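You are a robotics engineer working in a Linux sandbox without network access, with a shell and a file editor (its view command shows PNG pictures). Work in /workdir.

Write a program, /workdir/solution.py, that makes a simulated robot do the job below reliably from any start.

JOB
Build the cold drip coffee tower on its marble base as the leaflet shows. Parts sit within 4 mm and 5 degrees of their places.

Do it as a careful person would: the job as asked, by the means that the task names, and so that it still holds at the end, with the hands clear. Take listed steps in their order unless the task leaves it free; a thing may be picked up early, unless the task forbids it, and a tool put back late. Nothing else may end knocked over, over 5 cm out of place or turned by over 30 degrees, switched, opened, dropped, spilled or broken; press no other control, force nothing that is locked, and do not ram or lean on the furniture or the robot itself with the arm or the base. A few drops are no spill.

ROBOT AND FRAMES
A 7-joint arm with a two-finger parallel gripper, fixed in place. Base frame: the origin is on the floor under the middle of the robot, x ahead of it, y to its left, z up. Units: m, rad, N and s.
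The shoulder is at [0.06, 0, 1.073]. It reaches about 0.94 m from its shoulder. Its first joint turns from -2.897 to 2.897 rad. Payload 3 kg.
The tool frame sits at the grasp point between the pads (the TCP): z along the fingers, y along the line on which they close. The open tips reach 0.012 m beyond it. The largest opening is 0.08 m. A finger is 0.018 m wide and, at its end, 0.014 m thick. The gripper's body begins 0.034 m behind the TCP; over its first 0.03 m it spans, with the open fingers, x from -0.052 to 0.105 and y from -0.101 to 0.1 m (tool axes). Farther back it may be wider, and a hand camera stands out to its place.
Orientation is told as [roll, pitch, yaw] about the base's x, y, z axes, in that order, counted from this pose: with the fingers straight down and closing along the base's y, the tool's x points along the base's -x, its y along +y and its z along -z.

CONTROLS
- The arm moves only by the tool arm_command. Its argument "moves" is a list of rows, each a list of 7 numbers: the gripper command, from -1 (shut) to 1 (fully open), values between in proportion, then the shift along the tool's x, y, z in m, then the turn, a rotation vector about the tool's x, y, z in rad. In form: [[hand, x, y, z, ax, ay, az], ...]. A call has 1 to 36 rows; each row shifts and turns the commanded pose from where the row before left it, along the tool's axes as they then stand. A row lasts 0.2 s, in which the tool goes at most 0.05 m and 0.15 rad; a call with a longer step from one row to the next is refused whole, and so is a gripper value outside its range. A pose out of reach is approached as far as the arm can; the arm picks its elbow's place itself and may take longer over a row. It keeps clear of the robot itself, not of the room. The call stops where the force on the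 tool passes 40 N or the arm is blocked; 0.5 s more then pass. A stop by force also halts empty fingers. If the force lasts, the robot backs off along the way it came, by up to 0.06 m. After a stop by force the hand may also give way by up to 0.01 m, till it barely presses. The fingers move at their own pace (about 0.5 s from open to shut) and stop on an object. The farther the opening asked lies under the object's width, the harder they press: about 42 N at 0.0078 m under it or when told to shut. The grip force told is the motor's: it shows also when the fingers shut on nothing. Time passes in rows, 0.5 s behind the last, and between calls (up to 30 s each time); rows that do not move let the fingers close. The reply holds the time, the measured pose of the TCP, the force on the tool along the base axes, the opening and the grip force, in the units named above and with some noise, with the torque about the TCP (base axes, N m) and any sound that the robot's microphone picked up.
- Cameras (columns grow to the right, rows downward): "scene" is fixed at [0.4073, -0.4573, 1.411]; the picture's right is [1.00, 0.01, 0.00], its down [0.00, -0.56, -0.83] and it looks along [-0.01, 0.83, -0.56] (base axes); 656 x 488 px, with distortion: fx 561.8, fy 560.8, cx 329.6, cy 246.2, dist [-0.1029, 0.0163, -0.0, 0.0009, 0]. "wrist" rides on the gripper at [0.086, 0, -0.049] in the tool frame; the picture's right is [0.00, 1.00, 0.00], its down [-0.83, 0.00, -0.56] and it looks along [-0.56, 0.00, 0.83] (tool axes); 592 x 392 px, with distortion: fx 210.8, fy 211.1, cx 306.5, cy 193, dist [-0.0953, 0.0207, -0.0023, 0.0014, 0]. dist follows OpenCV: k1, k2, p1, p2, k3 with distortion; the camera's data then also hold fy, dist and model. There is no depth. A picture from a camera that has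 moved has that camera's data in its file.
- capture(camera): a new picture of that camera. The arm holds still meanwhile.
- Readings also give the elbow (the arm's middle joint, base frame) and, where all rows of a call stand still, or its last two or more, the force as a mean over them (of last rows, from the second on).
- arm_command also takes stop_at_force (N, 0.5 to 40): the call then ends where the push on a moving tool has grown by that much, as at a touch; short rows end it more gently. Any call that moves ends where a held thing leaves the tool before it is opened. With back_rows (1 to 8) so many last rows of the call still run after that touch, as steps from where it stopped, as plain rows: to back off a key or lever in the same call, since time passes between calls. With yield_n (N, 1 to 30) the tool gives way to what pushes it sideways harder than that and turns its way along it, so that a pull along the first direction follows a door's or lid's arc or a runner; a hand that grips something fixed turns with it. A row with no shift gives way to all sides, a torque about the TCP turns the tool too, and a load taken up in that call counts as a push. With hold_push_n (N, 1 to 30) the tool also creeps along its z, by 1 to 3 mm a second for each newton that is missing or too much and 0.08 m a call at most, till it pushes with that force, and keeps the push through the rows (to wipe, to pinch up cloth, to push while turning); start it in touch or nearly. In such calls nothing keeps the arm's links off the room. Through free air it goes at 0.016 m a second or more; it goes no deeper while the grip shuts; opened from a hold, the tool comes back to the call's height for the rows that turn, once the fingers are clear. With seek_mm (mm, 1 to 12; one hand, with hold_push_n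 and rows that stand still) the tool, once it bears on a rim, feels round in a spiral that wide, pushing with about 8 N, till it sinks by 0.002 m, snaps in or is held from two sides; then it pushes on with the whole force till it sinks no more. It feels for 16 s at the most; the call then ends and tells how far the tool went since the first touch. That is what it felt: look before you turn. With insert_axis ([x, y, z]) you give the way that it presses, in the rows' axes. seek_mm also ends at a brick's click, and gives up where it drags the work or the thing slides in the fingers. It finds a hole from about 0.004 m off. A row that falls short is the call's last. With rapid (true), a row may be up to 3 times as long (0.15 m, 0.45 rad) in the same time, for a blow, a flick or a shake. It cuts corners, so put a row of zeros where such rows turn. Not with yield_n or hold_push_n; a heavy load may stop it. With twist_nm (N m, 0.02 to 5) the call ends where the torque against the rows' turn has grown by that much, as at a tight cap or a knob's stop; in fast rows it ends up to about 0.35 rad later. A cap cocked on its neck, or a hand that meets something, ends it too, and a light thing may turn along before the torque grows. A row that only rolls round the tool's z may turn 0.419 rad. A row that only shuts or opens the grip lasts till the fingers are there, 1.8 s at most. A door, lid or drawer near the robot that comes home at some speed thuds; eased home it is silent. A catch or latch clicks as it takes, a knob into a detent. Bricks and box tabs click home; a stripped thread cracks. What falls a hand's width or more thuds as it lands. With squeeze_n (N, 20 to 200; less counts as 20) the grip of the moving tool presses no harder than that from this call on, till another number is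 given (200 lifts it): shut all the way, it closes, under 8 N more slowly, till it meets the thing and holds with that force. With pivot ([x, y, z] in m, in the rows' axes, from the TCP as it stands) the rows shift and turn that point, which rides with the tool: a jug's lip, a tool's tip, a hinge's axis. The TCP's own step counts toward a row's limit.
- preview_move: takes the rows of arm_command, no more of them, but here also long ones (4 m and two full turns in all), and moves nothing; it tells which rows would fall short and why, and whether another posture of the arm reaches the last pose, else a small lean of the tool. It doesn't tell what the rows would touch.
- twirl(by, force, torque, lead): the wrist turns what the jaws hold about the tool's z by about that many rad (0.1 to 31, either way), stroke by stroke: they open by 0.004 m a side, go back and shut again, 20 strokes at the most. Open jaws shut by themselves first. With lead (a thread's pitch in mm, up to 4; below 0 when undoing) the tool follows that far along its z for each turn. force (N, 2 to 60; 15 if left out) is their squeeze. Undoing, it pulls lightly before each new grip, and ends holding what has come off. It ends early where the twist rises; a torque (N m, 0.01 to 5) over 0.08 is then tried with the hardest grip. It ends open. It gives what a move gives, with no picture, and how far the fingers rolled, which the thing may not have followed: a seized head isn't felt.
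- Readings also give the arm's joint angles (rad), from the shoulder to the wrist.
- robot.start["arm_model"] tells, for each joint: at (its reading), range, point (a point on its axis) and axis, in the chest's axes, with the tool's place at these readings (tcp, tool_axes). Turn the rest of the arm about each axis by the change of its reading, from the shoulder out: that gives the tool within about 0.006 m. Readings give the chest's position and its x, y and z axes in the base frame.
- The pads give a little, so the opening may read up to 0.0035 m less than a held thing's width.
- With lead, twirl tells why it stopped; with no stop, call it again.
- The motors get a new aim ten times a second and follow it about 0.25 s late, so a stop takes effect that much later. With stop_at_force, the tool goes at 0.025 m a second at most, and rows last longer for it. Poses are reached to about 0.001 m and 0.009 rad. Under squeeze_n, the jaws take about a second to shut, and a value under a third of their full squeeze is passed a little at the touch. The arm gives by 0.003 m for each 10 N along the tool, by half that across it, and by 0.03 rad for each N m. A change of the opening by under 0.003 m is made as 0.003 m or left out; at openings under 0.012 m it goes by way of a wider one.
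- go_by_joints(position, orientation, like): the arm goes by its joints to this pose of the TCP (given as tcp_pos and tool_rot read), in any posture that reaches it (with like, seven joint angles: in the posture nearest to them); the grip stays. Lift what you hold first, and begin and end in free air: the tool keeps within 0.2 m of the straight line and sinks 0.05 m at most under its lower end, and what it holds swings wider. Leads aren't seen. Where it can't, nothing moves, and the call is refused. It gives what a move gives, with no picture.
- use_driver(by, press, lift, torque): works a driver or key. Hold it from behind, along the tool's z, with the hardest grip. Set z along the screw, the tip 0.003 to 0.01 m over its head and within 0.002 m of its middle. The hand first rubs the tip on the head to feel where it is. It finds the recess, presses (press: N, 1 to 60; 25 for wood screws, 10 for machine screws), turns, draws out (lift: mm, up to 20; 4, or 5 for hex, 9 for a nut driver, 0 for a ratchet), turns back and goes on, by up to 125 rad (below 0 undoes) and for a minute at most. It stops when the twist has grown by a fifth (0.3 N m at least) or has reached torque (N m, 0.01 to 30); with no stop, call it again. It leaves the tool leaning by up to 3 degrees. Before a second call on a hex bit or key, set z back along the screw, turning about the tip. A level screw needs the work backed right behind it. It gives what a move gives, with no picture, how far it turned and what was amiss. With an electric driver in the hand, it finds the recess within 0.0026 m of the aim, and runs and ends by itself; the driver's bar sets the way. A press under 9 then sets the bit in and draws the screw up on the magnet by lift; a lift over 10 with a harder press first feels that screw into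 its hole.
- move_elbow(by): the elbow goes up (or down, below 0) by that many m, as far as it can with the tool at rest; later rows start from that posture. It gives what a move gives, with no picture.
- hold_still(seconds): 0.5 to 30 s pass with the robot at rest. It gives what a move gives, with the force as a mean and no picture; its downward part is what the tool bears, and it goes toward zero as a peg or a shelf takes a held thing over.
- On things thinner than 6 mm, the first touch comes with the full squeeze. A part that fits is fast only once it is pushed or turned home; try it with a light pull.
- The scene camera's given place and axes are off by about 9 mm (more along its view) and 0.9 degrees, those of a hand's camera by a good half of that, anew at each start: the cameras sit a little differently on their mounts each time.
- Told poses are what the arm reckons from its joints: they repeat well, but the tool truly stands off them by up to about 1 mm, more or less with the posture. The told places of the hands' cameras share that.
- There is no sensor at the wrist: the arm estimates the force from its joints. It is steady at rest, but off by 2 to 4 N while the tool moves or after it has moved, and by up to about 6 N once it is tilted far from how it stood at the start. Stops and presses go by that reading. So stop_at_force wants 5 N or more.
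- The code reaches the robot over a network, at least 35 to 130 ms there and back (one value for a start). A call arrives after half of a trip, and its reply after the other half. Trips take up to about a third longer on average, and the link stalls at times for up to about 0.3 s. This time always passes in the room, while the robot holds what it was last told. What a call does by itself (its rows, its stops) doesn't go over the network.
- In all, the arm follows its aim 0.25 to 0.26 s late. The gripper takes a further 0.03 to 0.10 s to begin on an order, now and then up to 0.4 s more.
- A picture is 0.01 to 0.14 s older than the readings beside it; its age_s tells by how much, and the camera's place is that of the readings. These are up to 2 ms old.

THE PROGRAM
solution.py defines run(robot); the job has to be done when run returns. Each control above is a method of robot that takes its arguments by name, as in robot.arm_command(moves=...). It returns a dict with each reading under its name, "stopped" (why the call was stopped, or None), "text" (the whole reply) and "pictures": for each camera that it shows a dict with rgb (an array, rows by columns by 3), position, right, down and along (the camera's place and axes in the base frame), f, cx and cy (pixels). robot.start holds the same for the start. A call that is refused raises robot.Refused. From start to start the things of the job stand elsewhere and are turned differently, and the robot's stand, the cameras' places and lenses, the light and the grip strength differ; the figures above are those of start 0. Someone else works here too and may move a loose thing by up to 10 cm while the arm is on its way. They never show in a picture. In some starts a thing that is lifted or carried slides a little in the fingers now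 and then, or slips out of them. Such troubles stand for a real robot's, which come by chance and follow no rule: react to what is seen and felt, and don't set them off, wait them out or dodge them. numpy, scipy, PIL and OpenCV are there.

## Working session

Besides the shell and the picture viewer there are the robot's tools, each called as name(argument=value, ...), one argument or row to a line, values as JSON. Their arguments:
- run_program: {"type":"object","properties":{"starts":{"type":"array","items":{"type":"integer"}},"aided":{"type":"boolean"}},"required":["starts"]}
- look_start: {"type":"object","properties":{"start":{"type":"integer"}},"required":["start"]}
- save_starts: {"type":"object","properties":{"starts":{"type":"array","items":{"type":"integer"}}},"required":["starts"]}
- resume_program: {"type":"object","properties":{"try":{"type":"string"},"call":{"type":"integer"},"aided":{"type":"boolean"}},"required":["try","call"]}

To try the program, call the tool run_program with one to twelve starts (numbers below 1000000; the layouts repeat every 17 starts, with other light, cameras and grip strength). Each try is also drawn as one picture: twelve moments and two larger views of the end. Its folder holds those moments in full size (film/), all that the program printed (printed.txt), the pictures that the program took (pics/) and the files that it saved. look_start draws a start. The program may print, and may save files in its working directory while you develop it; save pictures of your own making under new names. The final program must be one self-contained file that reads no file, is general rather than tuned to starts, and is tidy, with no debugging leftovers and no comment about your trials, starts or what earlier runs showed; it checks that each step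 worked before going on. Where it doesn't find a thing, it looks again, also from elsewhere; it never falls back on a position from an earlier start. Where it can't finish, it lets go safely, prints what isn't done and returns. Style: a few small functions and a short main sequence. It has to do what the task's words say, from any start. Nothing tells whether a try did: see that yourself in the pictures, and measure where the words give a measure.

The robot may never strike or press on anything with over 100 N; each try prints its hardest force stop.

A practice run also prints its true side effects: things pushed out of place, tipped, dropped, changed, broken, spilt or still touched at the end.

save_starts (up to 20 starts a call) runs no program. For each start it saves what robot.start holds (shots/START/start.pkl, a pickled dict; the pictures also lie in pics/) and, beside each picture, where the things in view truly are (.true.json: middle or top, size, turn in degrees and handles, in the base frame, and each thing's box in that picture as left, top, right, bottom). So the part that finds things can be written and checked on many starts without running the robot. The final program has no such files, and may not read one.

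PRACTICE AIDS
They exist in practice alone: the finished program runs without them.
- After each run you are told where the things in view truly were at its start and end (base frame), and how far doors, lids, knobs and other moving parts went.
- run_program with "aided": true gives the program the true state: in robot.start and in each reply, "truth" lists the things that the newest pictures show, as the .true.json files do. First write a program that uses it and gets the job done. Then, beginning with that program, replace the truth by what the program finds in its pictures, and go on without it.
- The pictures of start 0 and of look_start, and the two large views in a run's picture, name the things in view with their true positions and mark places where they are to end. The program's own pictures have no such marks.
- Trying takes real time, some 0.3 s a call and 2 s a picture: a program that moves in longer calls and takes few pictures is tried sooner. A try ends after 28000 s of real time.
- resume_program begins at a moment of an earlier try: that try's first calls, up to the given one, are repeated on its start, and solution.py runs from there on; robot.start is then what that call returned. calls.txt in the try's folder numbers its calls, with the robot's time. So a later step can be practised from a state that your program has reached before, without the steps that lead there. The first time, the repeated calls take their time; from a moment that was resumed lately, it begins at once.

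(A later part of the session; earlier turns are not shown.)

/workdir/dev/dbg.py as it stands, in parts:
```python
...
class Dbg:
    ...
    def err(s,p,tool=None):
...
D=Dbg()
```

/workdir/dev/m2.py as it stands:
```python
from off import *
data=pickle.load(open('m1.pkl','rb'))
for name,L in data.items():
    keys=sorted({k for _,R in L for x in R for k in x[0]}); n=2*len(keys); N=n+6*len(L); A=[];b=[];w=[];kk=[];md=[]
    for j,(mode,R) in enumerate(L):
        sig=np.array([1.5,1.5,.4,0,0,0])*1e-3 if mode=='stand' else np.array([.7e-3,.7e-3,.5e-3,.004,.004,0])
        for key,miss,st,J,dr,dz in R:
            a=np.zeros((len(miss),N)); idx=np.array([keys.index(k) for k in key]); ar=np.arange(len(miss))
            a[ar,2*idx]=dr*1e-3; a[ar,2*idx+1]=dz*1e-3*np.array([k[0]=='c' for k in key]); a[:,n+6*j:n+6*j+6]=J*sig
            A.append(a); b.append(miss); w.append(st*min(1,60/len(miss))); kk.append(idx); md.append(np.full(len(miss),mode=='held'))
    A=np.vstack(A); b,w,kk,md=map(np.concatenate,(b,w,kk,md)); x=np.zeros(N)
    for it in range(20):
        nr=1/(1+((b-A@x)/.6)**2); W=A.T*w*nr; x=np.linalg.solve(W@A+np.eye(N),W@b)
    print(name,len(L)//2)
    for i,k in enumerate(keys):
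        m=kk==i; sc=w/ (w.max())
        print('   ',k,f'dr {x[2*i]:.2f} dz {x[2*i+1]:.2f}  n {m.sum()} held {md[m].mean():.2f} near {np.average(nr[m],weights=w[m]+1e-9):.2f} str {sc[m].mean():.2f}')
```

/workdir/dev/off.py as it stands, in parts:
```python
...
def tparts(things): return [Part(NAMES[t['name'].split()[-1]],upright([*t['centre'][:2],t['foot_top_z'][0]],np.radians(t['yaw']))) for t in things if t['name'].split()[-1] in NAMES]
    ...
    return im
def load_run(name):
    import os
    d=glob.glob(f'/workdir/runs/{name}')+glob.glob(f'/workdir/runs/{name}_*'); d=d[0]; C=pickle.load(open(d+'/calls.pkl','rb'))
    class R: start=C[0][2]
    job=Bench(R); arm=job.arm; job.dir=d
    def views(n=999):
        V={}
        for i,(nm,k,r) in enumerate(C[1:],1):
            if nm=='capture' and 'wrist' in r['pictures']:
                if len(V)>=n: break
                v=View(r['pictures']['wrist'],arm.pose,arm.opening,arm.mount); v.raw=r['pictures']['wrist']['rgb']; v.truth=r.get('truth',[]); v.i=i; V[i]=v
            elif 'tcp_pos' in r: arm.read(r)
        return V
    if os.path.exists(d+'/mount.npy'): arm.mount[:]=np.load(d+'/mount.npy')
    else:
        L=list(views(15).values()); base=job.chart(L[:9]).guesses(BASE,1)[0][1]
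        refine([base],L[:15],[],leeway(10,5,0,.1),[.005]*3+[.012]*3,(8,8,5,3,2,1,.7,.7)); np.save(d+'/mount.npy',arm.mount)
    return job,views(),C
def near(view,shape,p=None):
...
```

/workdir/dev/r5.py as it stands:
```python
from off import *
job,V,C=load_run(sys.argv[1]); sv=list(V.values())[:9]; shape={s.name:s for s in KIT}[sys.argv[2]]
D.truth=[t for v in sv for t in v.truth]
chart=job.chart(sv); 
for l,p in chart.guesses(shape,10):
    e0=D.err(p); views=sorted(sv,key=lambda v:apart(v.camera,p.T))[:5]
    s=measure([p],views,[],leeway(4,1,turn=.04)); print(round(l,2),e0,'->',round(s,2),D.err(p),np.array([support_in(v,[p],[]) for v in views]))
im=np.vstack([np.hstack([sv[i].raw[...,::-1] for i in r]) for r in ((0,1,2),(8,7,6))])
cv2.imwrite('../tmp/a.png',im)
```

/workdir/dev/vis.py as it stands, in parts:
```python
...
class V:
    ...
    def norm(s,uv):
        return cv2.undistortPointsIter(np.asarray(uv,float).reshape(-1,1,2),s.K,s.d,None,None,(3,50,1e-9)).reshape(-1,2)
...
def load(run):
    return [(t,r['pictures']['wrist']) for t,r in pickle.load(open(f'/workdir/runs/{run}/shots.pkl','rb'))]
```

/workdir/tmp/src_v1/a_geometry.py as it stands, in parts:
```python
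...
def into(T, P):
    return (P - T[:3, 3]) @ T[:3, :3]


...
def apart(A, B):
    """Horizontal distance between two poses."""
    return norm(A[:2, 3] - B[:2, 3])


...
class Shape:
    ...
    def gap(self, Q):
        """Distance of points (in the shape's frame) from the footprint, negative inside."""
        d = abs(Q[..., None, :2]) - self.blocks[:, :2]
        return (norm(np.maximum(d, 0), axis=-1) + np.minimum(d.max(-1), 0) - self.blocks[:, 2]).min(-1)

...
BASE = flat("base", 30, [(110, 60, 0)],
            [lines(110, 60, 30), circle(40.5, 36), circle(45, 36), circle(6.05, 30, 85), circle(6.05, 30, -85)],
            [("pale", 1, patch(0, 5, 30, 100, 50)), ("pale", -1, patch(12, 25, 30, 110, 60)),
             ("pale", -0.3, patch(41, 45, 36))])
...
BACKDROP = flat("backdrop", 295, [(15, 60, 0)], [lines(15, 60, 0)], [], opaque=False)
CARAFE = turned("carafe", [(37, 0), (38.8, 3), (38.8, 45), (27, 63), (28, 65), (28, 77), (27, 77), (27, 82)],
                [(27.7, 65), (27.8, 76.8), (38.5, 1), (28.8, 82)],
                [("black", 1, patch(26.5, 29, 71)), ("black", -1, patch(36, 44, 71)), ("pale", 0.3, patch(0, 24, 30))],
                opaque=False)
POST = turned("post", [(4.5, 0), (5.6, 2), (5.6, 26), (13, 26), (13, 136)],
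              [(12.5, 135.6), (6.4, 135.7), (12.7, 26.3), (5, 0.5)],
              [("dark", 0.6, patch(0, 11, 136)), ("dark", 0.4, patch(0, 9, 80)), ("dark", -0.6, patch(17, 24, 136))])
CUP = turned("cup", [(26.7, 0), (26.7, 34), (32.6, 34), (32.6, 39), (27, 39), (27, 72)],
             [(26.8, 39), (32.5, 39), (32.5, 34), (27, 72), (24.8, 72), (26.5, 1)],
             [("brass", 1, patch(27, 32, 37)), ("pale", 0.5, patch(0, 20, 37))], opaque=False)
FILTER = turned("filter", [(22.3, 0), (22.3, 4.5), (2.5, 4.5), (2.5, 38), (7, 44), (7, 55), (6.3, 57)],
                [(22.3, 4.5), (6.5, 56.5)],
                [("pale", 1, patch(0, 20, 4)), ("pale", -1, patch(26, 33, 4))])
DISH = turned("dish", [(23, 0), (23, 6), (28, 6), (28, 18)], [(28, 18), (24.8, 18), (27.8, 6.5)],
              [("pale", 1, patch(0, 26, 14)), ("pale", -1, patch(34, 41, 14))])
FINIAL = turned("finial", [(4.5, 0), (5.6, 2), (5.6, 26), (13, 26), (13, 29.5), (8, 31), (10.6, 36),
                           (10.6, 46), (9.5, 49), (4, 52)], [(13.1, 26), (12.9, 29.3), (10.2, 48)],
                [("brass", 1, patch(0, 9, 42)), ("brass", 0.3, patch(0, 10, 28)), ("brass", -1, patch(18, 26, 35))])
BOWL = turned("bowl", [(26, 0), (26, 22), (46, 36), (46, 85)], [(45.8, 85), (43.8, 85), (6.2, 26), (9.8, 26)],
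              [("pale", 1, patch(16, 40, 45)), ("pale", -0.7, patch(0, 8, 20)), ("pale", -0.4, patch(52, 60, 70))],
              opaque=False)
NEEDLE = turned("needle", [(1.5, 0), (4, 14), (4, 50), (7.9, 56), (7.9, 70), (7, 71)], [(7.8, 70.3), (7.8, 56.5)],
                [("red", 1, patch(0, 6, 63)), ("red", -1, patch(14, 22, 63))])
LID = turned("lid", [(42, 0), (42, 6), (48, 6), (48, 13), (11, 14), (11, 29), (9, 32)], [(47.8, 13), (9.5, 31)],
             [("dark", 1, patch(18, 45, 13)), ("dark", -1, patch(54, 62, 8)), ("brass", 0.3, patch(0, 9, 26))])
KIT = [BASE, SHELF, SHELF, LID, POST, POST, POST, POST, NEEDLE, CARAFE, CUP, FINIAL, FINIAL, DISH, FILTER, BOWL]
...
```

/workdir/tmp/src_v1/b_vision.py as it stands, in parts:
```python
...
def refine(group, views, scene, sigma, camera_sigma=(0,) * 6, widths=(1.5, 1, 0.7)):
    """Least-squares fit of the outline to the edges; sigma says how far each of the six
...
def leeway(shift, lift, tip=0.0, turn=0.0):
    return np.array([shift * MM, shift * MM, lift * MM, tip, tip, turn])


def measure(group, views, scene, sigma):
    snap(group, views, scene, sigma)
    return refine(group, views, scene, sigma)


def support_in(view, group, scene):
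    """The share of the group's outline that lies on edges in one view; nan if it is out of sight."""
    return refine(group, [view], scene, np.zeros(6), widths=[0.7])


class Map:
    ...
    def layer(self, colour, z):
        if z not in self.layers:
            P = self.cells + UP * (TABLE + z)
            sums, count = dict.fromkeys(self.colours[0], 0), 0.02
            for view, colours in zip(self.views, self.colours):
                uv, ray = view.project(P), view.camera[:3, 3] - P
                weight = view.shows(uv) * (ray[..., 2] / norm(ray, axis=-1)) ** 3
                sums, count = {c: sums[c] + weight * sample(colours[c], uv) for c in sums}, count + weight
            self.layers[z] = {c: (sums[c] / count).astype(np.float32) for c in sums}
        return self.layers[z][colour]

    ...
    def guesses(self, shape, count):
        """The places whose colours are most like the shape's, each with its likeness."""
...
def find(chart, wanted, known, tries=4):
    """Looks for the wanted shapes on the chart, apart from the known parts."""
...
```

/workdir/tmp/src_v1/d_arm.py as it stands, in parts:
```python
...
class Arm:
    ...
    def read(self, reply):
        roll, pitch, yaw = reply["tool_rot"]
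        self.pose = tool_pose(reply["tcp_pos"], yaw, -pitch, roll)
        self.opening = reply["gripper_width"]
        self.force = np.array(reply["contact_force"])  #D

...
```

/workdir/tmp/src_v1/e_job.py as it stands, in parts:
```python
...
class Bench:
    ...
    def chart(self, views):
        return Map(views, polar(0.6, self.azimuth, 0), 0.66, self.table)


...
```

View /workdir/start0/pics/000_scene.png

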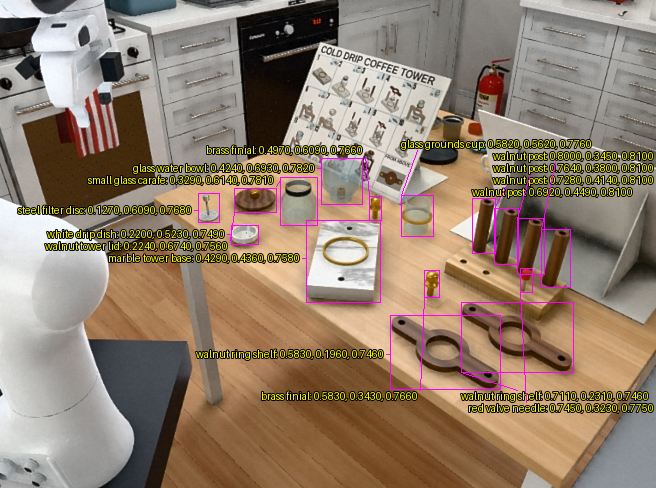

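```bash
cd /workdir; python3 - <<'E'
import re
p='src/a_geometry.py'; s=open(p).read()
def rep(a,b):
    global s
    assert a in s,a
    s=s.replace(a,b)
rep("[(37, 0), (38.8, 3), (38.8, 45), (27, 63), (28, 65), (28, 77), (27, 77), (27, 82)]","[(37, 0), (38.8, 3), (38.8, 46), (27.3, 64), (28, 65), (28, 77), (27, 77), (27, 82)]")
rep("[(27.7, 65), (27.8, 76.8), (38.5, 1), (28.8, 82)]","[(27.5, 64.9), (27.6, 76.8), (38.6, 1.4), (29.1, 81.9)]")
rep("[(4.5, 0), (5.6, 2), (5.6, 26), (13, 26), (13, 136)]","[(4.8, 0), (5.5, 2), (5.5, 26), (12.7, 26), (12.7, 136)]")
rep("[(12.5, 135.6), (6.4, 135.7), (12.7, 26.3), (5, 0.5)]","[(12.1, 135.6), (6.7, 135.7), (12.6, 26.3), (5, 0)]")
rep("[(26.7, 0), (26.7, 34), (32.6, 34)","[(26.5, 0), (26.5, 34), (32.6, 34)")
rep("[(26.8, 39), (32.5, 39), (32.5, 34), (27, 72), (24.8, 72), (26.5, 1)]","[(27, 38.7), (32.5, 38.8), (32.6, 34.1), (27, 72), (24.8, 72), (26.7, 1.9)]")
rep("(2.5, 4.5), (2.5, 38), (7, 44), (7, 55), (6.3, 57)]","(2.4, 4.5), (2.4, 39), (6.8, 45), (6.8, 55), (6.2, 57)]")
rep("[(22.3, 4.5), (6.5, 56.5)]","[(22.6, 4.8), (6.5, 56.5)]")
rep("(27.8, 6.5)]","(27.9, 6.8)]")
rep("""[(4.5, 0), (5.6, 2), (5.6, 26), (13, 26), (13, 29.5), (8, 31), (10.6, 36),
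                           (10.6, 46), (9.5, 49), (4, 52)], [(13.1, 26), (12.9, 29.3), (10.2, 48)]""","""[(4.8, 0), (5.5, 2), (5.5, 26), (13, 26), (13, 29.5), (7, 31), (10.8, 37),
                           (10.8, 46), (9.8, 49), (4, 52)], [(12.8, 25.7), (12.9, 29.5), (10.35, 47.9)]""")
rep("[(26, 0), (26, 22), (46, 36), (46, 85)]","[(26.8, 0), (26.8, 22), (46, 36), (46, 85)]")
rep("[(1.5, 0), (4, 14), (4, 50), (7.9, 56), (7.9, 70), (7, 71)], [(7.8, 70.3), (7.8, 56.5)]","[(2, 0), (3.9, 14), (3.9, 51.5), (7.7, 57), (7.7, 70), (7, 71)], [(7.4, 70.5), (7.55, 56.2)]")
rep("[(42, 0), (42, 6), (48, 6), (48, 13), (11, 14), (11, 29), (9, 32)], [(47.8, 13), (9.5, 31)]","[(42, 0), (42, 6), (47.7, 6), (47.7, 13), (11, 14), (11, 29), (9, 32)], [(47.6, 13.1), (9.2, 30.8)]")
open(p,'w').write(s)
E
cd dev; time python3 m1.py 015_start13,015_start14,016_start1,016_start3,016_start4 && python3 m2.py
```

```text
015_start13
015_start14
016_start1
016_start3
016_start4
carafe 5
    ('c', np.float64(27.5), np.float64(64.9)) dr -0.03 dz -0.01  n 960 held 0.43 near 0.81 str 0.79
    ('c', np.float64(27.6), np.float64(76.8)) dr -0.06 dz -0.04  n 904 held 0.39 near 0.85 str 0.79
    ('c', np.float64(29.1), np.float64(81.9)) dr -0.03 dz -0.00  n 926 held 0.37 near 0.65 str 0.60
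    ('c', np.float64(38.6), np.float64(1.4)) dr -0.01 dz 0.23  n 1280 held 0.50 near 0.57 str 0.56
    ('s', 3, 46) dr 0.03 dz 0.00  n 880 held 0.50 near 0.62 str 0.67
    ('s', 46, 64) dr 0.38 dz 0.00  n 218 held 0.17 near 0.73 str 0.65
    ('s', 65, 77) dr 0.10 dz 0.00  n 120 held 0.00 near 0.55 str 0.63
    ('s', 77, 82) dr -0.32 dz 0.00  n 60 held 0.00 near 0.49 str 0.59
post 18
    ('c', np.float64(5.0), np.float64(0.0)) dr 0.05 dz 0.23  n 767 held 0.54 near 0.65 str 0.56
    ('c', np.float64(6.7), np.float64(135.7)) dr 0.09 dz 0.07  n 1392 held 0.38 near 0.62 str 0.69
    ('c', np.float64(12.1), np.float64(135.6)) dr -0.07 dz 0.06  n 1406 held 0.39 near 0.69 str 0.63
    ('c', np.float64(12.6), np.float64(26.3)) dr 0.10 dz 0.31  n 904 held 0.51 near 0.85 str 0.74
    ('s', 0, 2) dr 0.07 dz 0.00  n 126 held 0.57 near 0.58 str 0.55
    ('s', 2, 26) dr -0.03 dz 0.00  n 408 held 0.81 near 0.74 str 0.57
    ('s', 26, 136) dr -0.06 dz 0.00  n 6907 held 0.43 near 0.79 str 0.74
cup 4
    ('c', np.float64(24.8), np.float64(72.0)) dr 0.09 dz -0.18  n 698 held 0.44 near 0.63 str 0.59
    ('c', np.float64(26.7), np.float64(1.9)) dr -0.01 dz -0.06  n 848 held 0.50 near 0.61 str 0.50
    ('c', np.float64(27.0), np.float64(38.7)) dr 0.04 dz -0.09  n 864 held 0.50 near 0.83 str 0.81
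    ('c', np.float64(27.0), np.float64(72.0)) dr 0.06 dz -0.16  n 720 held 0.40 near 0.67 str 0.59
    ('c', np.float64(32.5), np.float64(38.8)) dr -0.01 dz -0.09  n 946 held 0.46 near 0.82 str 0.71
    ('c', np.float64(32.6), np.float64(34.1)) dr 0.06 dz 0.11  n 986 held 0.48 near 0.52 str 0.73
    ('s', 0, 34) dr -0.07 dz 0.00  n 544 held 0.50 near 0.39 str 0.54
    ('s', 34, 39) dr -0.23 dz 0.00  n 64 held 0.50 near 0.86 str 0.87
    ('s', 39, 72) dr -0.11 dz 0.00  n 340 held 0.20 near 0.70 str 0.69
dish 4
    ('c', np.float64(24.8), np.float64(18.0)) dr 0.03 dz -0.02  n 696 held 0.44 near 0.83 str 0.68
    ('c', np.float64(27.9), np.float64(6.8)) dr -0.02 dz 0.04  n 361 held 0.47 near 0.86 str 0.75
    ('c', np.float64(28.0), np.float64(18.0)) dr -0.01 dz 0.13  n 744 held 0.40 near 0.86 str 0.69
    ('s', 6, 18) dr -0.09 dz 0.00  n 98 held 0.02 near 0.83 str 0.64
finial 8
    ('c', np.float64(10.4), np.float64(47.9)) dr 0.17 dz 0.04  n 442 held 0.24 near 0.63 str 0.72
    ('c', np.float64(12.8), np.float64(25.7)) dr -0.10 dz -0.04  n 356 held 0.45 near 0.76 str 0.72
    ('c', np.float64(12.9), np.float64(29.5)) dr 0.01 dz 0.17  n 382 held 0.31 near 0.58 str 0.72
    ('s', 0, 2) dr 0.31 dz 0.00  n 62 held 0.52 near 0.83 str 0.74
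    ('s', 2, 26) dr 0.22 dz 0.00  n 310 held 0.72 near 0.74 str 0.75
    ('s', 26, 30) dr -0.23 dz 0.00  n 74 held 0.14 near 0.83 str 0.78
    ('s', 31, 37) dr -0.25 dz 0.00  n 122 held 0.61 near 0.62 str 0.73
    ('s', 37, 46) dr -0.04 dz 0.00  n 160 held 0.00 near 0.64 str 0.75
    ('s', 46, 49) dr 0.28 dz 0.00  n 32 held 0.00 near 0.85 str 0.77
    ('s', 49, 52) dr 0.42 dz 0.00  n 32 held 0.88 near 0.69 str 0.86
bowl 3
    ('c', np.float64(6.2), np.float64(26.0)) dr -0.02 dz -0.08  n 288 held 0.50 near 0.75 str 0.70
    ('c', np.float64(9.8), np.float64(26.0)) dr 0.13 dz -0.13  n 288 held 0.50 near 0.87 str 0.75
    ('c', np.float64(43.8), np.float64(85.0)) dr 0.08 dz 0.10  n 589 held 0.41 near 0.51 str 0.57
    ('c', np.float64(45.8), np.float64(85.0)) dr 0.16 dz -0.01  n 593 held 0.41 near 0.65 str 0.62
    ('s', 0, 22) dr 0.17 dz 0.00  n 264 held 0.50 near 0.55 str 0.32
    ('s', 36, 85) dr -0.06 dz 0.00  n 482 held 0.40 near 0.77 str 0.73
needle 3
    ('c', np.float64(7.4), np.float64(70.5)) dr -0.01 dz 0.08  n 218 held 0.34 near 0.75 str 0.69
    ('c', np.float64(7.6), np.float64(56.2)) dr -0.03 dz -0.00  n 118 held 0.34 near 0.88 str 0.81
    ('s', 0, 14) dr 0.51 dz 0.00  n 168 held 0.50 near 0.49 str 0.47
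    ('s', 14, 52) dr -0.06 dz 0.00  n 412 held 0.52 near 0.70 str 0.67
    ('s', 52, 57) dr -0.00 dz 0.00  n 36 held 0.67 near 0.79 str 0.89
    ('s', 57, 70) dr -0.01 dz 0.00  n 84 held 0.00 near 0.90 str 0.73
lid 3
    ('c', np.float64(9.2), np.float64(30.8)) dr -0.41 dz -0.50  n 177 held 0.26 near 0.45 str 0.61
    ('c', np.float64(47.6), np.float64(13.1)) dr -0.03 dz -0.01  n 637 held 0.42 near 0.74 str 0.63
    ('s', 6, 13) dr -0.13 dz 0.00  n 72 held 0.50 near 0.77 str 0.74
    ('s', 14, 29) dr -0.19 dz 0.00  n 84 held 0.00 near 0.76 str 0.44
    ('s', 29, 32) dr 0.02 dz 0.00  n 12 held 0.00 near 0.78 str 0.45
filter 3
    ('c', np.float64(6.5), np.float64(56.5)) dr -0.05 dz 0.17  n 220 held 0.35 near 0.67 str 0.82
    ('c', np.float64(22.6), np.float64(4.8)) dr -0.00 dz 0.10  n 512 held 0.51 near 0.84 str 0.87
    ('s', 0, 5) dr 0.20 dz 0.00  n 48 held 0.50 near 0.85 str 0.89
    ('s', 5, 39) dr -0.08 dz 0.00  n 392 held 0.52 near 0.72 str 0.81
    ('s', 39, 45) dr 0.03 dz 0.00  n 54 held 0.67 near 0.58 str 0.78
    ('s', 45, 55) dr -0.05 dz 0.00  n 60 held 0.00 near 0.68 str 0.75
    ('s', 55, 57) dr 0.15 dz 0.00  n 12 held 0.00 near 0.63 str 0.76
real	0m7.208s
user	0m5.854s
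sys	0m1.540s
```

```bash
cd /workdir/dev; cat > b1.py <<'E'
from off import *
import warnings
names=sys.argv[1].split(',') if len(sys.argv)>1 and sys.argv[1]!='all' else [f'017_start{i}' for i in range(34,46)]+['015_start13','015_start14','016_start1','016_start2','016_start3','016_start4']
for n in names:
    job,V,C=load_run(n); L=list(V.values()); sv=L[:9]
    T={}
    for v in L[:15][::-1]:
        for t in v.truth: T[(t['name'],*np.round(t['centre'][:2],2))]=t
    D.truth=list(T.values())
    t0=time.process_time(); chart=job.chart(sv)
    base=chart.guesses(BASE,1)[0][1]; refine([base],L[:15],[],leeway(10,5,0,.1),widths=(8,8,5,3,2,1,.7,.7)); job.tower=[base]
    F=find(chart,job.missing,job.scene); job.loose=F
    errs=[]
    for p in F:
        e=D.err(p); v=np.array([float(x) for x in e.strip('<>').split()[:3]]) if e!='-' else np.ones(3)*99
        errs.append((norm(v[:2]),p.shape.name,e))
    errs.sort(reverse=True)
    print(n,f'{time.process_time()-t0:.1f}s','missing',[s.name for s in job.missing],'worst',[(b,c) for a,b,c in errs[:2]],flush=True)
E
time python3 b1.py 2>&1 | tail -30
```

```text
017_start34 13.1s missing [] worst [('cup', '<0.9 -0.5 0.8>'), ('post', '<0.0 -0.8 0.0>')]
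017_start35 11.9s missing [] worst [('post', '<0.9 -0.9 -0.5>'), ('cup', '<1.2 0.2 -0.9>')]
017_start36 11.0s missing ['post'] worst [('lid', '<-1.1 -1.1 0.1>'), ('bowl', '<-1.2 -0.6 0.5>')]
017_start37 10.8s missing ['post'] worst [('bowl', '<0.7 -1.3 0.4>'), ('post', '<-0.8 -1.1 -0.7>')]
017_start38 10.2s missing [] worst [('post', '<0.4 -0.6 -0.0>'), ('finial', '<0.6 0.4 0.1>')]
017_start39 10.9s missing [] worst [('finial', '<0.1 -1.3 0.2>'), ('bowl', '<0.5 -1.2 1.1>')]
017_start40 11.0s missing [] worst [('bowl', '<1.3 -2.1 1.2>'), ('lid', '<2.3 -0.8 0.5>')]
017_start41 11.5s missing [] worst [('post', '<-0.7 -1.1 0.1>'), ('cup', '<1.1 -0.2 0.2>')]
017_start42 12.1s missing [] worst [('finial', '<-0.1 1.1 -0.1>'), ('cup', '<-0.1 0.8 -0.0>')]
017_start43 11.5s missing [] worst [('shelf', '<0.4 -0.9 0.3 y-0.4>'), ('finial', '<0.5 -0.8 1.0>')]
017_start44 11.4s missing [] worst [('shelf', '<-0.9 0.7 0.0 y-0.4>'), ('bowl', '<0.1 -0.9 0.3>')]
017_start45 10.7s missing [] worst [('finial', '<-0.9 0.2 0.4>'), ('post', '<-0.7 0.5 0.2>')]
015_start13 12.2s missing [] worst [('needle', '<0.5 1.6 -0.0>'), ('bowl', '<-1.4 -0.5 0.2>')]
015_start14 11.0s missing [] worst [('shelf', '<0.9 0.2 0.1 y0.4>'), ('finial', '<0.7 -0.6 -0.3>')]
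016_start1 11.6s missing [] worst [('bowl', '<1.1 -0.8 0.3>'), ('post', '<0.5 -1.2 -0.1>')]
016_start2 10.6s missing ['post', 'post', 'post'] worst [('finial', '<-0.6 -0.5 -0.0>'), ('shelf', '<-0.5 0.4 -0.7 y-0.2>')]
016_start3 11.5s missing [] worst [('filter', '<0.0 -1.2 1.3>'), ('bowl', '<-0.4 -1.1 -0.1>')]
016_start4 10.4s missing ['post'] worst [('carafe', '<-0.7 0.7 -0.2>'), ('lid', '<-0.9 -0.2 0.3>')]
real	2m44.657s
user	3m46.897s
sys	0m4.540s
```

```bash
cd /workdir/dev; for r in 016_start2 017_start36 017_start37 016_start4; do echo $r; python3 r5.py $r post; done; python3 r5.py 016_start2 post >/dev/null
```

```text
016_start2
0.69 <-165.1 -5.9 -2.0> -> 0.16 <-170.3 -6.5 -1.7> [0.1033    nan 0.205     nan    nan]
0.67 <-357.1 -19.9 -2.0> -> 0.09 <-355.4 -31.0 -2.1> [0.089   nan   nan   nan   nan]
0.67 <-237.1 -1.9 -2.0> -> 0.13 <-240.1 1.1 -1.4> [0.1413 0.0788    nan    nan 0.2487]
0.65 <-363.1 253.1 -2.0> -> 0.07 <-360.8 249.9 -2.0> [0.0652 0.1263 0.0253    nan    nan]
0.65 <-333.1 -9.9 -2.0> -> 0.13 <-335.6 -16.4 -2.4> [0.1108 0.2884    nan    nan    nan]
0.64 <-0.1 -1.9 -2.0> -> 0.57 <-0.6 -0.2 -0.6> [0.7526 0.5174 0.6415 0.4352 0.5334]
0.63 <-213.1 3.1 -2.0> -> 0.17 <-204.6 2.1 -1.8> [0.2158 0.1635    nan    nan 0.0623]
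0.62 <-690.1 415.1 -2.0> -> 0.04 <-691.3 417.2 -1.9> [0.0432    nan    nan    nan    nan]
0.61 <5.9 1.1 -2.0> -> 0.61 <-0.6 -0.4 -1.1> [0.6582 0.6232 0.5448 0.6384    nan]
0.61 <-0.1 0.1 -2.0> -> 0.46 <-0.5 -0.2 -0.6> [0.5512 0.3565 0.6169 0.4994 0.1358]
017_start36
0.73 <-365.8 -20.1 -2.0> -> 0.08 <-363.1 -20.0 -2.1> [0.0834    nan    nan    nan    nan]
0.68 <-164.8 -0.1 -2.0> -> 0.12 <-171.4 -6.6 -2.1> [0.0796    nan 0.1608    nan    nan]
0.67 <3.2 0.9 -2.0> -> 0.54 <-0.4 -0.7 -1.7> [0.5894 0.5961 0.4951 0.5667 0.1395]
0.66 <-2.8 -2.1 -2.0> -> 0.52 <-0.9 -0.3 -0.7> [0.623  0.574  0.5399 0.4724 0.4077]
0.64 <-239.8 -2.1 -2.0> -> 0.14 <-243.7 -0.6 -2.2> [0.1512 0.1426    nan    nan 0.1106]
0.63 <3.2 -0.1 -2.0> -> 0.42 <-0.6 -0.3 -1.0> [0.5847 0.334  0.4942 0.4686 0.1362]
0.63 <-695.8 408.9 -2.0> -> 0.06 <-696.3 410.5 -1.9> [0.0535    nan    nan    nan    nan]
0.62 <-215.8 5.9 -2.0> -> 0.22 <-218.3 15.5 -1.7> [0.3073    nan 0.1935    nan 0.072 ]
0.62 <3.2 -1.1 -2.0> -> 0.4 <-0.3 -0.6 -1.6> [0.3897 0.5352 0.2709 0.5103 0.2055]
0.61 <-251.8 -18.1 -2.0> -> 0.09 <-247.1 -23.4 -1.8> [0.0841    nan 0.0932    nan    nan]
017_start37
0.73 <1.1 0.6 -2.0> -> 0.45 <0.0 -0.2 -0.8> [0.4002 0.3894 0.4667 0.5981 0.3168]
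0.69 <-107.9 -142.4 -2.0> -> 0.17 <-110.7 -137.1 -1.6> [0.2052    nan 0.1347    nan    nan]
0.68 <0.1 0.6 -2.0> -> 0.4 <-0.8 -1.1 -0.7> [0.4763 0.3385 0.4151 0.5022 0.2226]
0.67 <-271.9 -239.4 -2.0> -> 0.17 <-267.5 -242.7 -1.7> [0.1871 0.1179    nan    nan    nan]
0.66 <-171.9 -186.4 -2.0> -> 0.18 <-175.5 -186.2 -2.9> [0.2773 0.111     nan    nan 0.15  ]
0.66 <-0.9 -0.4 -2.0> -> 0.49 <-0.2 -0.5 -0.2> [0.5189 0.5276 0.4161 0.4676 0.5301]
0.65 <-221.9 -247.4 -2.0> -> 0.09 <-221.8 -253.5 -1.9> [0.0953 0.0845    nan    nan    nan]
0.65 <-161.9 -188.4 -2.0> -> 0.09 <-194.1 -155.5 -1.5> [0.2553    nan 0.048     nan    nan]
0.61 <-107.9 -122.4 -2.0> -> 0.13 <-113.7 -114.9 -2.0> [0.1563 0.0916 0.1024 0.1116    nan]
0.6 <3.1 -1.4 -2.0> -> 0.41 <-0.1 -0.6 -0.7> [0.4015 0.5557 0.4339 0.4522 0.2145]
016_start4
0.68 <-180.2 -1.7 -2.0> -> 0.18 <-178.4 -0.8 -2.3> [0.1796 0.0117 0.1871    nan    nan]
0.67 <-254.2 17.3 -2.0> -> 0.14 <-256.1 22.0 -2.3> [0.1497 0.1125    nan    nan 0.2114]
0.65 <1.8 0.3 -2.0> -> 0.46 <0.2 0.5 -1.3> [0.4798 0.4081 0.5745 0.5095 0.265 ]
0.65 <2.8 1.3 -2.0> -> 0.48 <0.0 0.6 -1.1> [0.531  0.4473 0.6405 0.4902 0.2018]
0.64 <0.8 -0.7 -2.0> -> 0.56 <0.2 0.2 -1.5> [0.5798 0.2229 0.5556 0.6914 0.2379]
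0.64 <-404.2 -15.7 -2.0> -> 0.07 <-401.5 -17.5 -2.3> [0.0731    nan    nan    nan    nan]
0.63 <-253.2 9.3 -2.0> -> 0.15 <-256.1 6.1 -2.0> [0.2306    nan 0.0719    nan    nan]
0.63 <-327.2 28.3 -2.0> -> 0.06 <-325.6 24.7 -2.3> [0.0633 0.0553    nan    nan    nan]
0.6 <3.8 -0.7 -2.0> -> 0.57 <-0.1 0.4 -1.0> [0.6027 0.7052 0.5047 0.5908 0.4852]
0.6 <-231.2 19.3 -2.0> -> 0.22 <-237.6 23.6 -1.7> [0.3337 0.1162    nan    nan    nan]
```

View /workdir/tmp/a.png

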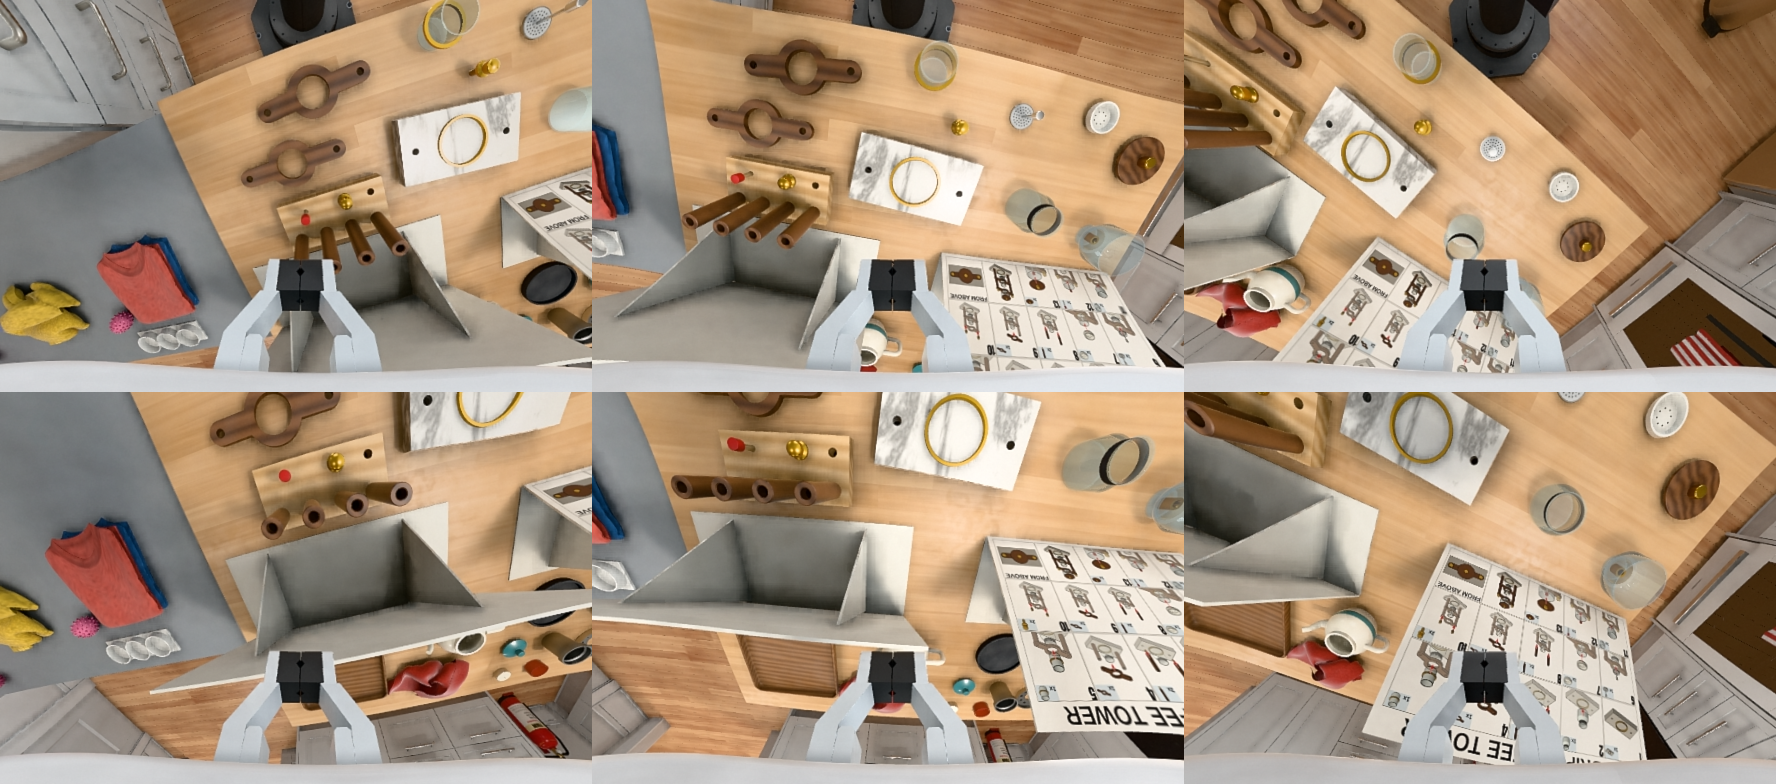

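```bash
cd /workdir/dev; sed -i 's/sums, count = dict.fromkeys(self.colours\[0\], 0), 0.02/sums, count = dict.fromkeys(self.colours[0], 0), 0.2/' ../src/b_vision.py; cat > b2.py <<'E'
from off import *
import collections
names=[f'017_start{i}' for i in range(34,46)]+['015_start13','015_start14','016_start1','016_start2','016_start3','016_start4']
R=[]
for n in names[int(sys.argv[1])::2]:
    job,V,C=load_run(n); L=list(V.values()); sv=L[:9]
    T={}
    for v in L[:15][::-1]:
        for t in v.truth: T[(t['name'],*np.round(t['centre'][:2],2))]=t
    TP=tparts(list(T.values())); chart=job.chart(sv)
    for shape in dict.fromkeys(KIT[1:]):
        for rank,(l,p) in enumerate(chart.guesses(shape,KIT.count(shape)+5)):
            views=sorted(sv,key=lambda v:apart(v.camera,p.T))[:5]
            s=measure([p],views,[],leeway(4,1,turn=.04)); ss=np.sort(np.nan_to_num([support_in(v,[p],[]) for v in views]))[::-1]
            q=min([q for q in TP if q.shape in KIT],key=lambda q:apart(q.T,p.T))
            kind='true' if q.shape is shape and apart(q.T,p.T)<.004 else 'on '+q.shape.name if q.shape.gap(into(q.T,p.T[:3,3]))<p.shape.blocks[0,2]/2 else 'free'
            R.append((n,shape.name,rank,kind,l,s,ss))
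pickle.dump(R,open(f'/tmp/b2_{sys.argv[1]}.pkl','wb'))
E
cat > b3.py <<'E'
import pickle,numpy as np
np.set_printoptions(precision=2,suppress=True,linewidth=200)
R=sum([pickle.load(open(f'/tmp/b2_{i}.pkl','rb')) for i in (0,1)],[])
for sh in dict.fromkeys(r[1] for r in R):
    print(sh)
    for kind in ('true','free','on'):
        L=[r for r in R if r[1]==sh and r[3].startswith(kind)]
        if not L: continue
        A=np.array([[r[2],r[4],np.nan_to_num(r[5]),r[6][1],r[6][2],r[4]*r[6][1]] for r in L])
        print('  ',kind,len(L),'rank,like,sup,2nd,3rd,prod','min' if kind=='true' else 'max',A.min(0) if kind=='true' else A.max(0), 'maxrank %d'%A[:,0].max() if kind=='true' else L[A[:,5].argmax()][3])
E
export OMP_NUM_THREADS=1 OPENBLAS_NUM_THREADS=1; time (python3 b2.py 0 & python3 b2.py 1; wait); python3 b3.py
```

```text
Shell command timed out.
Tool interaction exceeded 880.0 seconds.
```

```bash

```

```text
(no output)
```

```bash
pkill -f b2.py; free -m; ls -la /tmp/b2_*; df -h /workdir /tmp | cat
```

```text
               total        used        free      shared  buff/cache   available
Mem:            3984         273        3809          13          52        3711
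Swap:              0           0           0
Filesystem      Size  Used Avail Use% Mounted on
/dev/vda        252G  2.9G   79G   4% /
/dev/vda        252G  2.9G   79G   4% /ls: cannot access '/tmp/b2_*': No such file or directory
```

```bash
cd /workdir/dev; python3 - <<'E'
s=open('off.py').read()
s=s.replace("def load_run(name):","def load_run(name,nmax=999):").replace("return job,views(),C","return job,views(nmax),C")
open('off.py','w').write(s)
for f in ('b1.py','b2.py'):
    s=open(f).read().replace("load_run(n)","load_run(n,15)"); open(f,'w').write(s)
s=open('b2.py').read().replace("names[int(sys.argv[1])::2]","names").replace("f'/tmp/b2_{sys.argv[1]}.pkl'","'/tmp/b2.pkl'"); open('b2.py','w').write(s)
s=open('b3.py').read().replace("sum([pickle.load(open(f'/tmp/b2_{i}.pkl','rb')) for i in (0,1)],[])","pickle.load(open('/tmp/b2.pkl','rb'))"); open('b3.py','w').write(s)
E
export OMP_NUM_THREADS=1 OPENBLAS_NUM_THREADS=1; time timeout 500 python3 b2.py; python3 b3.py
```

```text
shelf
   true 36 rank,like,sup,2nd,3rd,prod min [0.   0.46 0.51 0.56 0.   0.27] maxrank 1
   free 66 rank,like,sup,2nd,3rd,prod max [6.   0.48 0.14 0.17 0.13 0.08] free
   on 24 rank,like,sup,2nd,3rd,prod max [6.   0.46 0.13 0.15 0.12 0.05] on shelf
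lid
   true 18 rank,like,sup,2nd,3rd,prod min [0.   0.56 0.47 0.46 0.   0.32] maxrank 0
   free 7 rank,like,sup,2nd,3rd,prod max [5.   0.3  0.15 0.12 0.09 0.03] free
   on 83 rank,like,sup,2nd,3rd,prod max [5.   0.47 0.23 0.25 0.22 0.1 ] on shelf
post
   true 72 rank,like,sup,2nd,3rd,prod min [0.   0.52 0.34 0.38 0.34 0.21] maxrank 8
   free 41 rank,like,sup,2nd,3rd,prod max [8.   0.62 0.25 0.3  0.18 0.15] free
   on 49 rank,like,sup,2nd,3rd,prod max [8.   0.63 0.31 0.21 0.12 0.11] on shelf
needle
   true 18 rank,like,sup,2nd,3rd,prod min [0.   0.86 0.44 0.46 0.45 0.42] maxrank 0
   free 16 rank,like,sup,2nd,3rd,prod max [5.   0.19 0.21 0.19 0.17 0.03] free
carafe
   true 18 rank,like,sup,2nd,3rd,prod min [0.   0.36 0.38 0.41 0.38 0.15] maxrank 1
   free 73 rank,like,sup,2nd,3rd,prod max [5.   0.48 0.16 0.25 0.18 0.07] free
   on 17 rank,like,sup,2nd,3rd,prod max [5.   0.24 0.14 0.21 0.13 0.05] on base
cup
   true 18 rank,like,sup,2nd,3rd,prod min [0.   0.39 0.35 0.34 0.34 0.14] maxrank 0
   free 4 rank,like,sup,2nd,3rd,prod max [5.   0.36 0.11 0.13 0.13 0.05] free
   on 86 rank,like,sup,2nd,3rd,prod max [5.   0.45 0.19 0.23 0.18 0.1 ] on base
finial
   true 36 rank,like,sup,2nd,3rd,prod min [0.   0.63 0.39 0.39 0.   0.3 ] maxrank 1
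   free 35 rank,like,sup,2nd,3rd,prod max [6.   0.32 0.18 0.24 0.19 0.06] free
   on 55 rank,like,sup,2nd,3rd,prod max [6.   0.73 0.28 0.27 0.24 0.2 ] on lid
dish
   true 18 rank,like,sup,2nd,3rd,prod min [0.   0.9  0.4  0.39 0.   0.37] maxrank 0
   free 31 rank,like,sup,2nd,3rd,prod max [5.   0.53 0.18 0.21 0.18 0.1 ] free
   on 59 rank,like,sup,2nd,3rd,prod max [5.   0.72 0.3  0.34 0.25 0.2 ] on cup
filter
   true 18 rank,like,sup,2nd,3rd,prod min [0.   0.88 0.41 0.29 0.   0.27] maxrank 0
   free 45 rank,like,sup,2nd,3rd,prod max [5.   0.54 0.23 0.24 0.22 0.12] free
   on 45 rank,like,sup,2nd,3rd,prod max [5.   0.62 0.24 0.41 0.29 0.23] on dish
bowl
   true 18 rank,like,sup,2nd,3rd,prod min [0.   0.38 0.3  0.29 0.29 0.14] maxrank 0
   free 77 rank,like,sup,2nd,3rd,prod max [5.   0.37 0.18 0.21 0.18 0.07] free
   on 13 rank,like,sup,2nd,3rd,prod max [5.   0.35 0.11 0.12 0.11 0.04] on carafe
real	2m21.625s
user	2m17.832s
sys	0m5.180s
```

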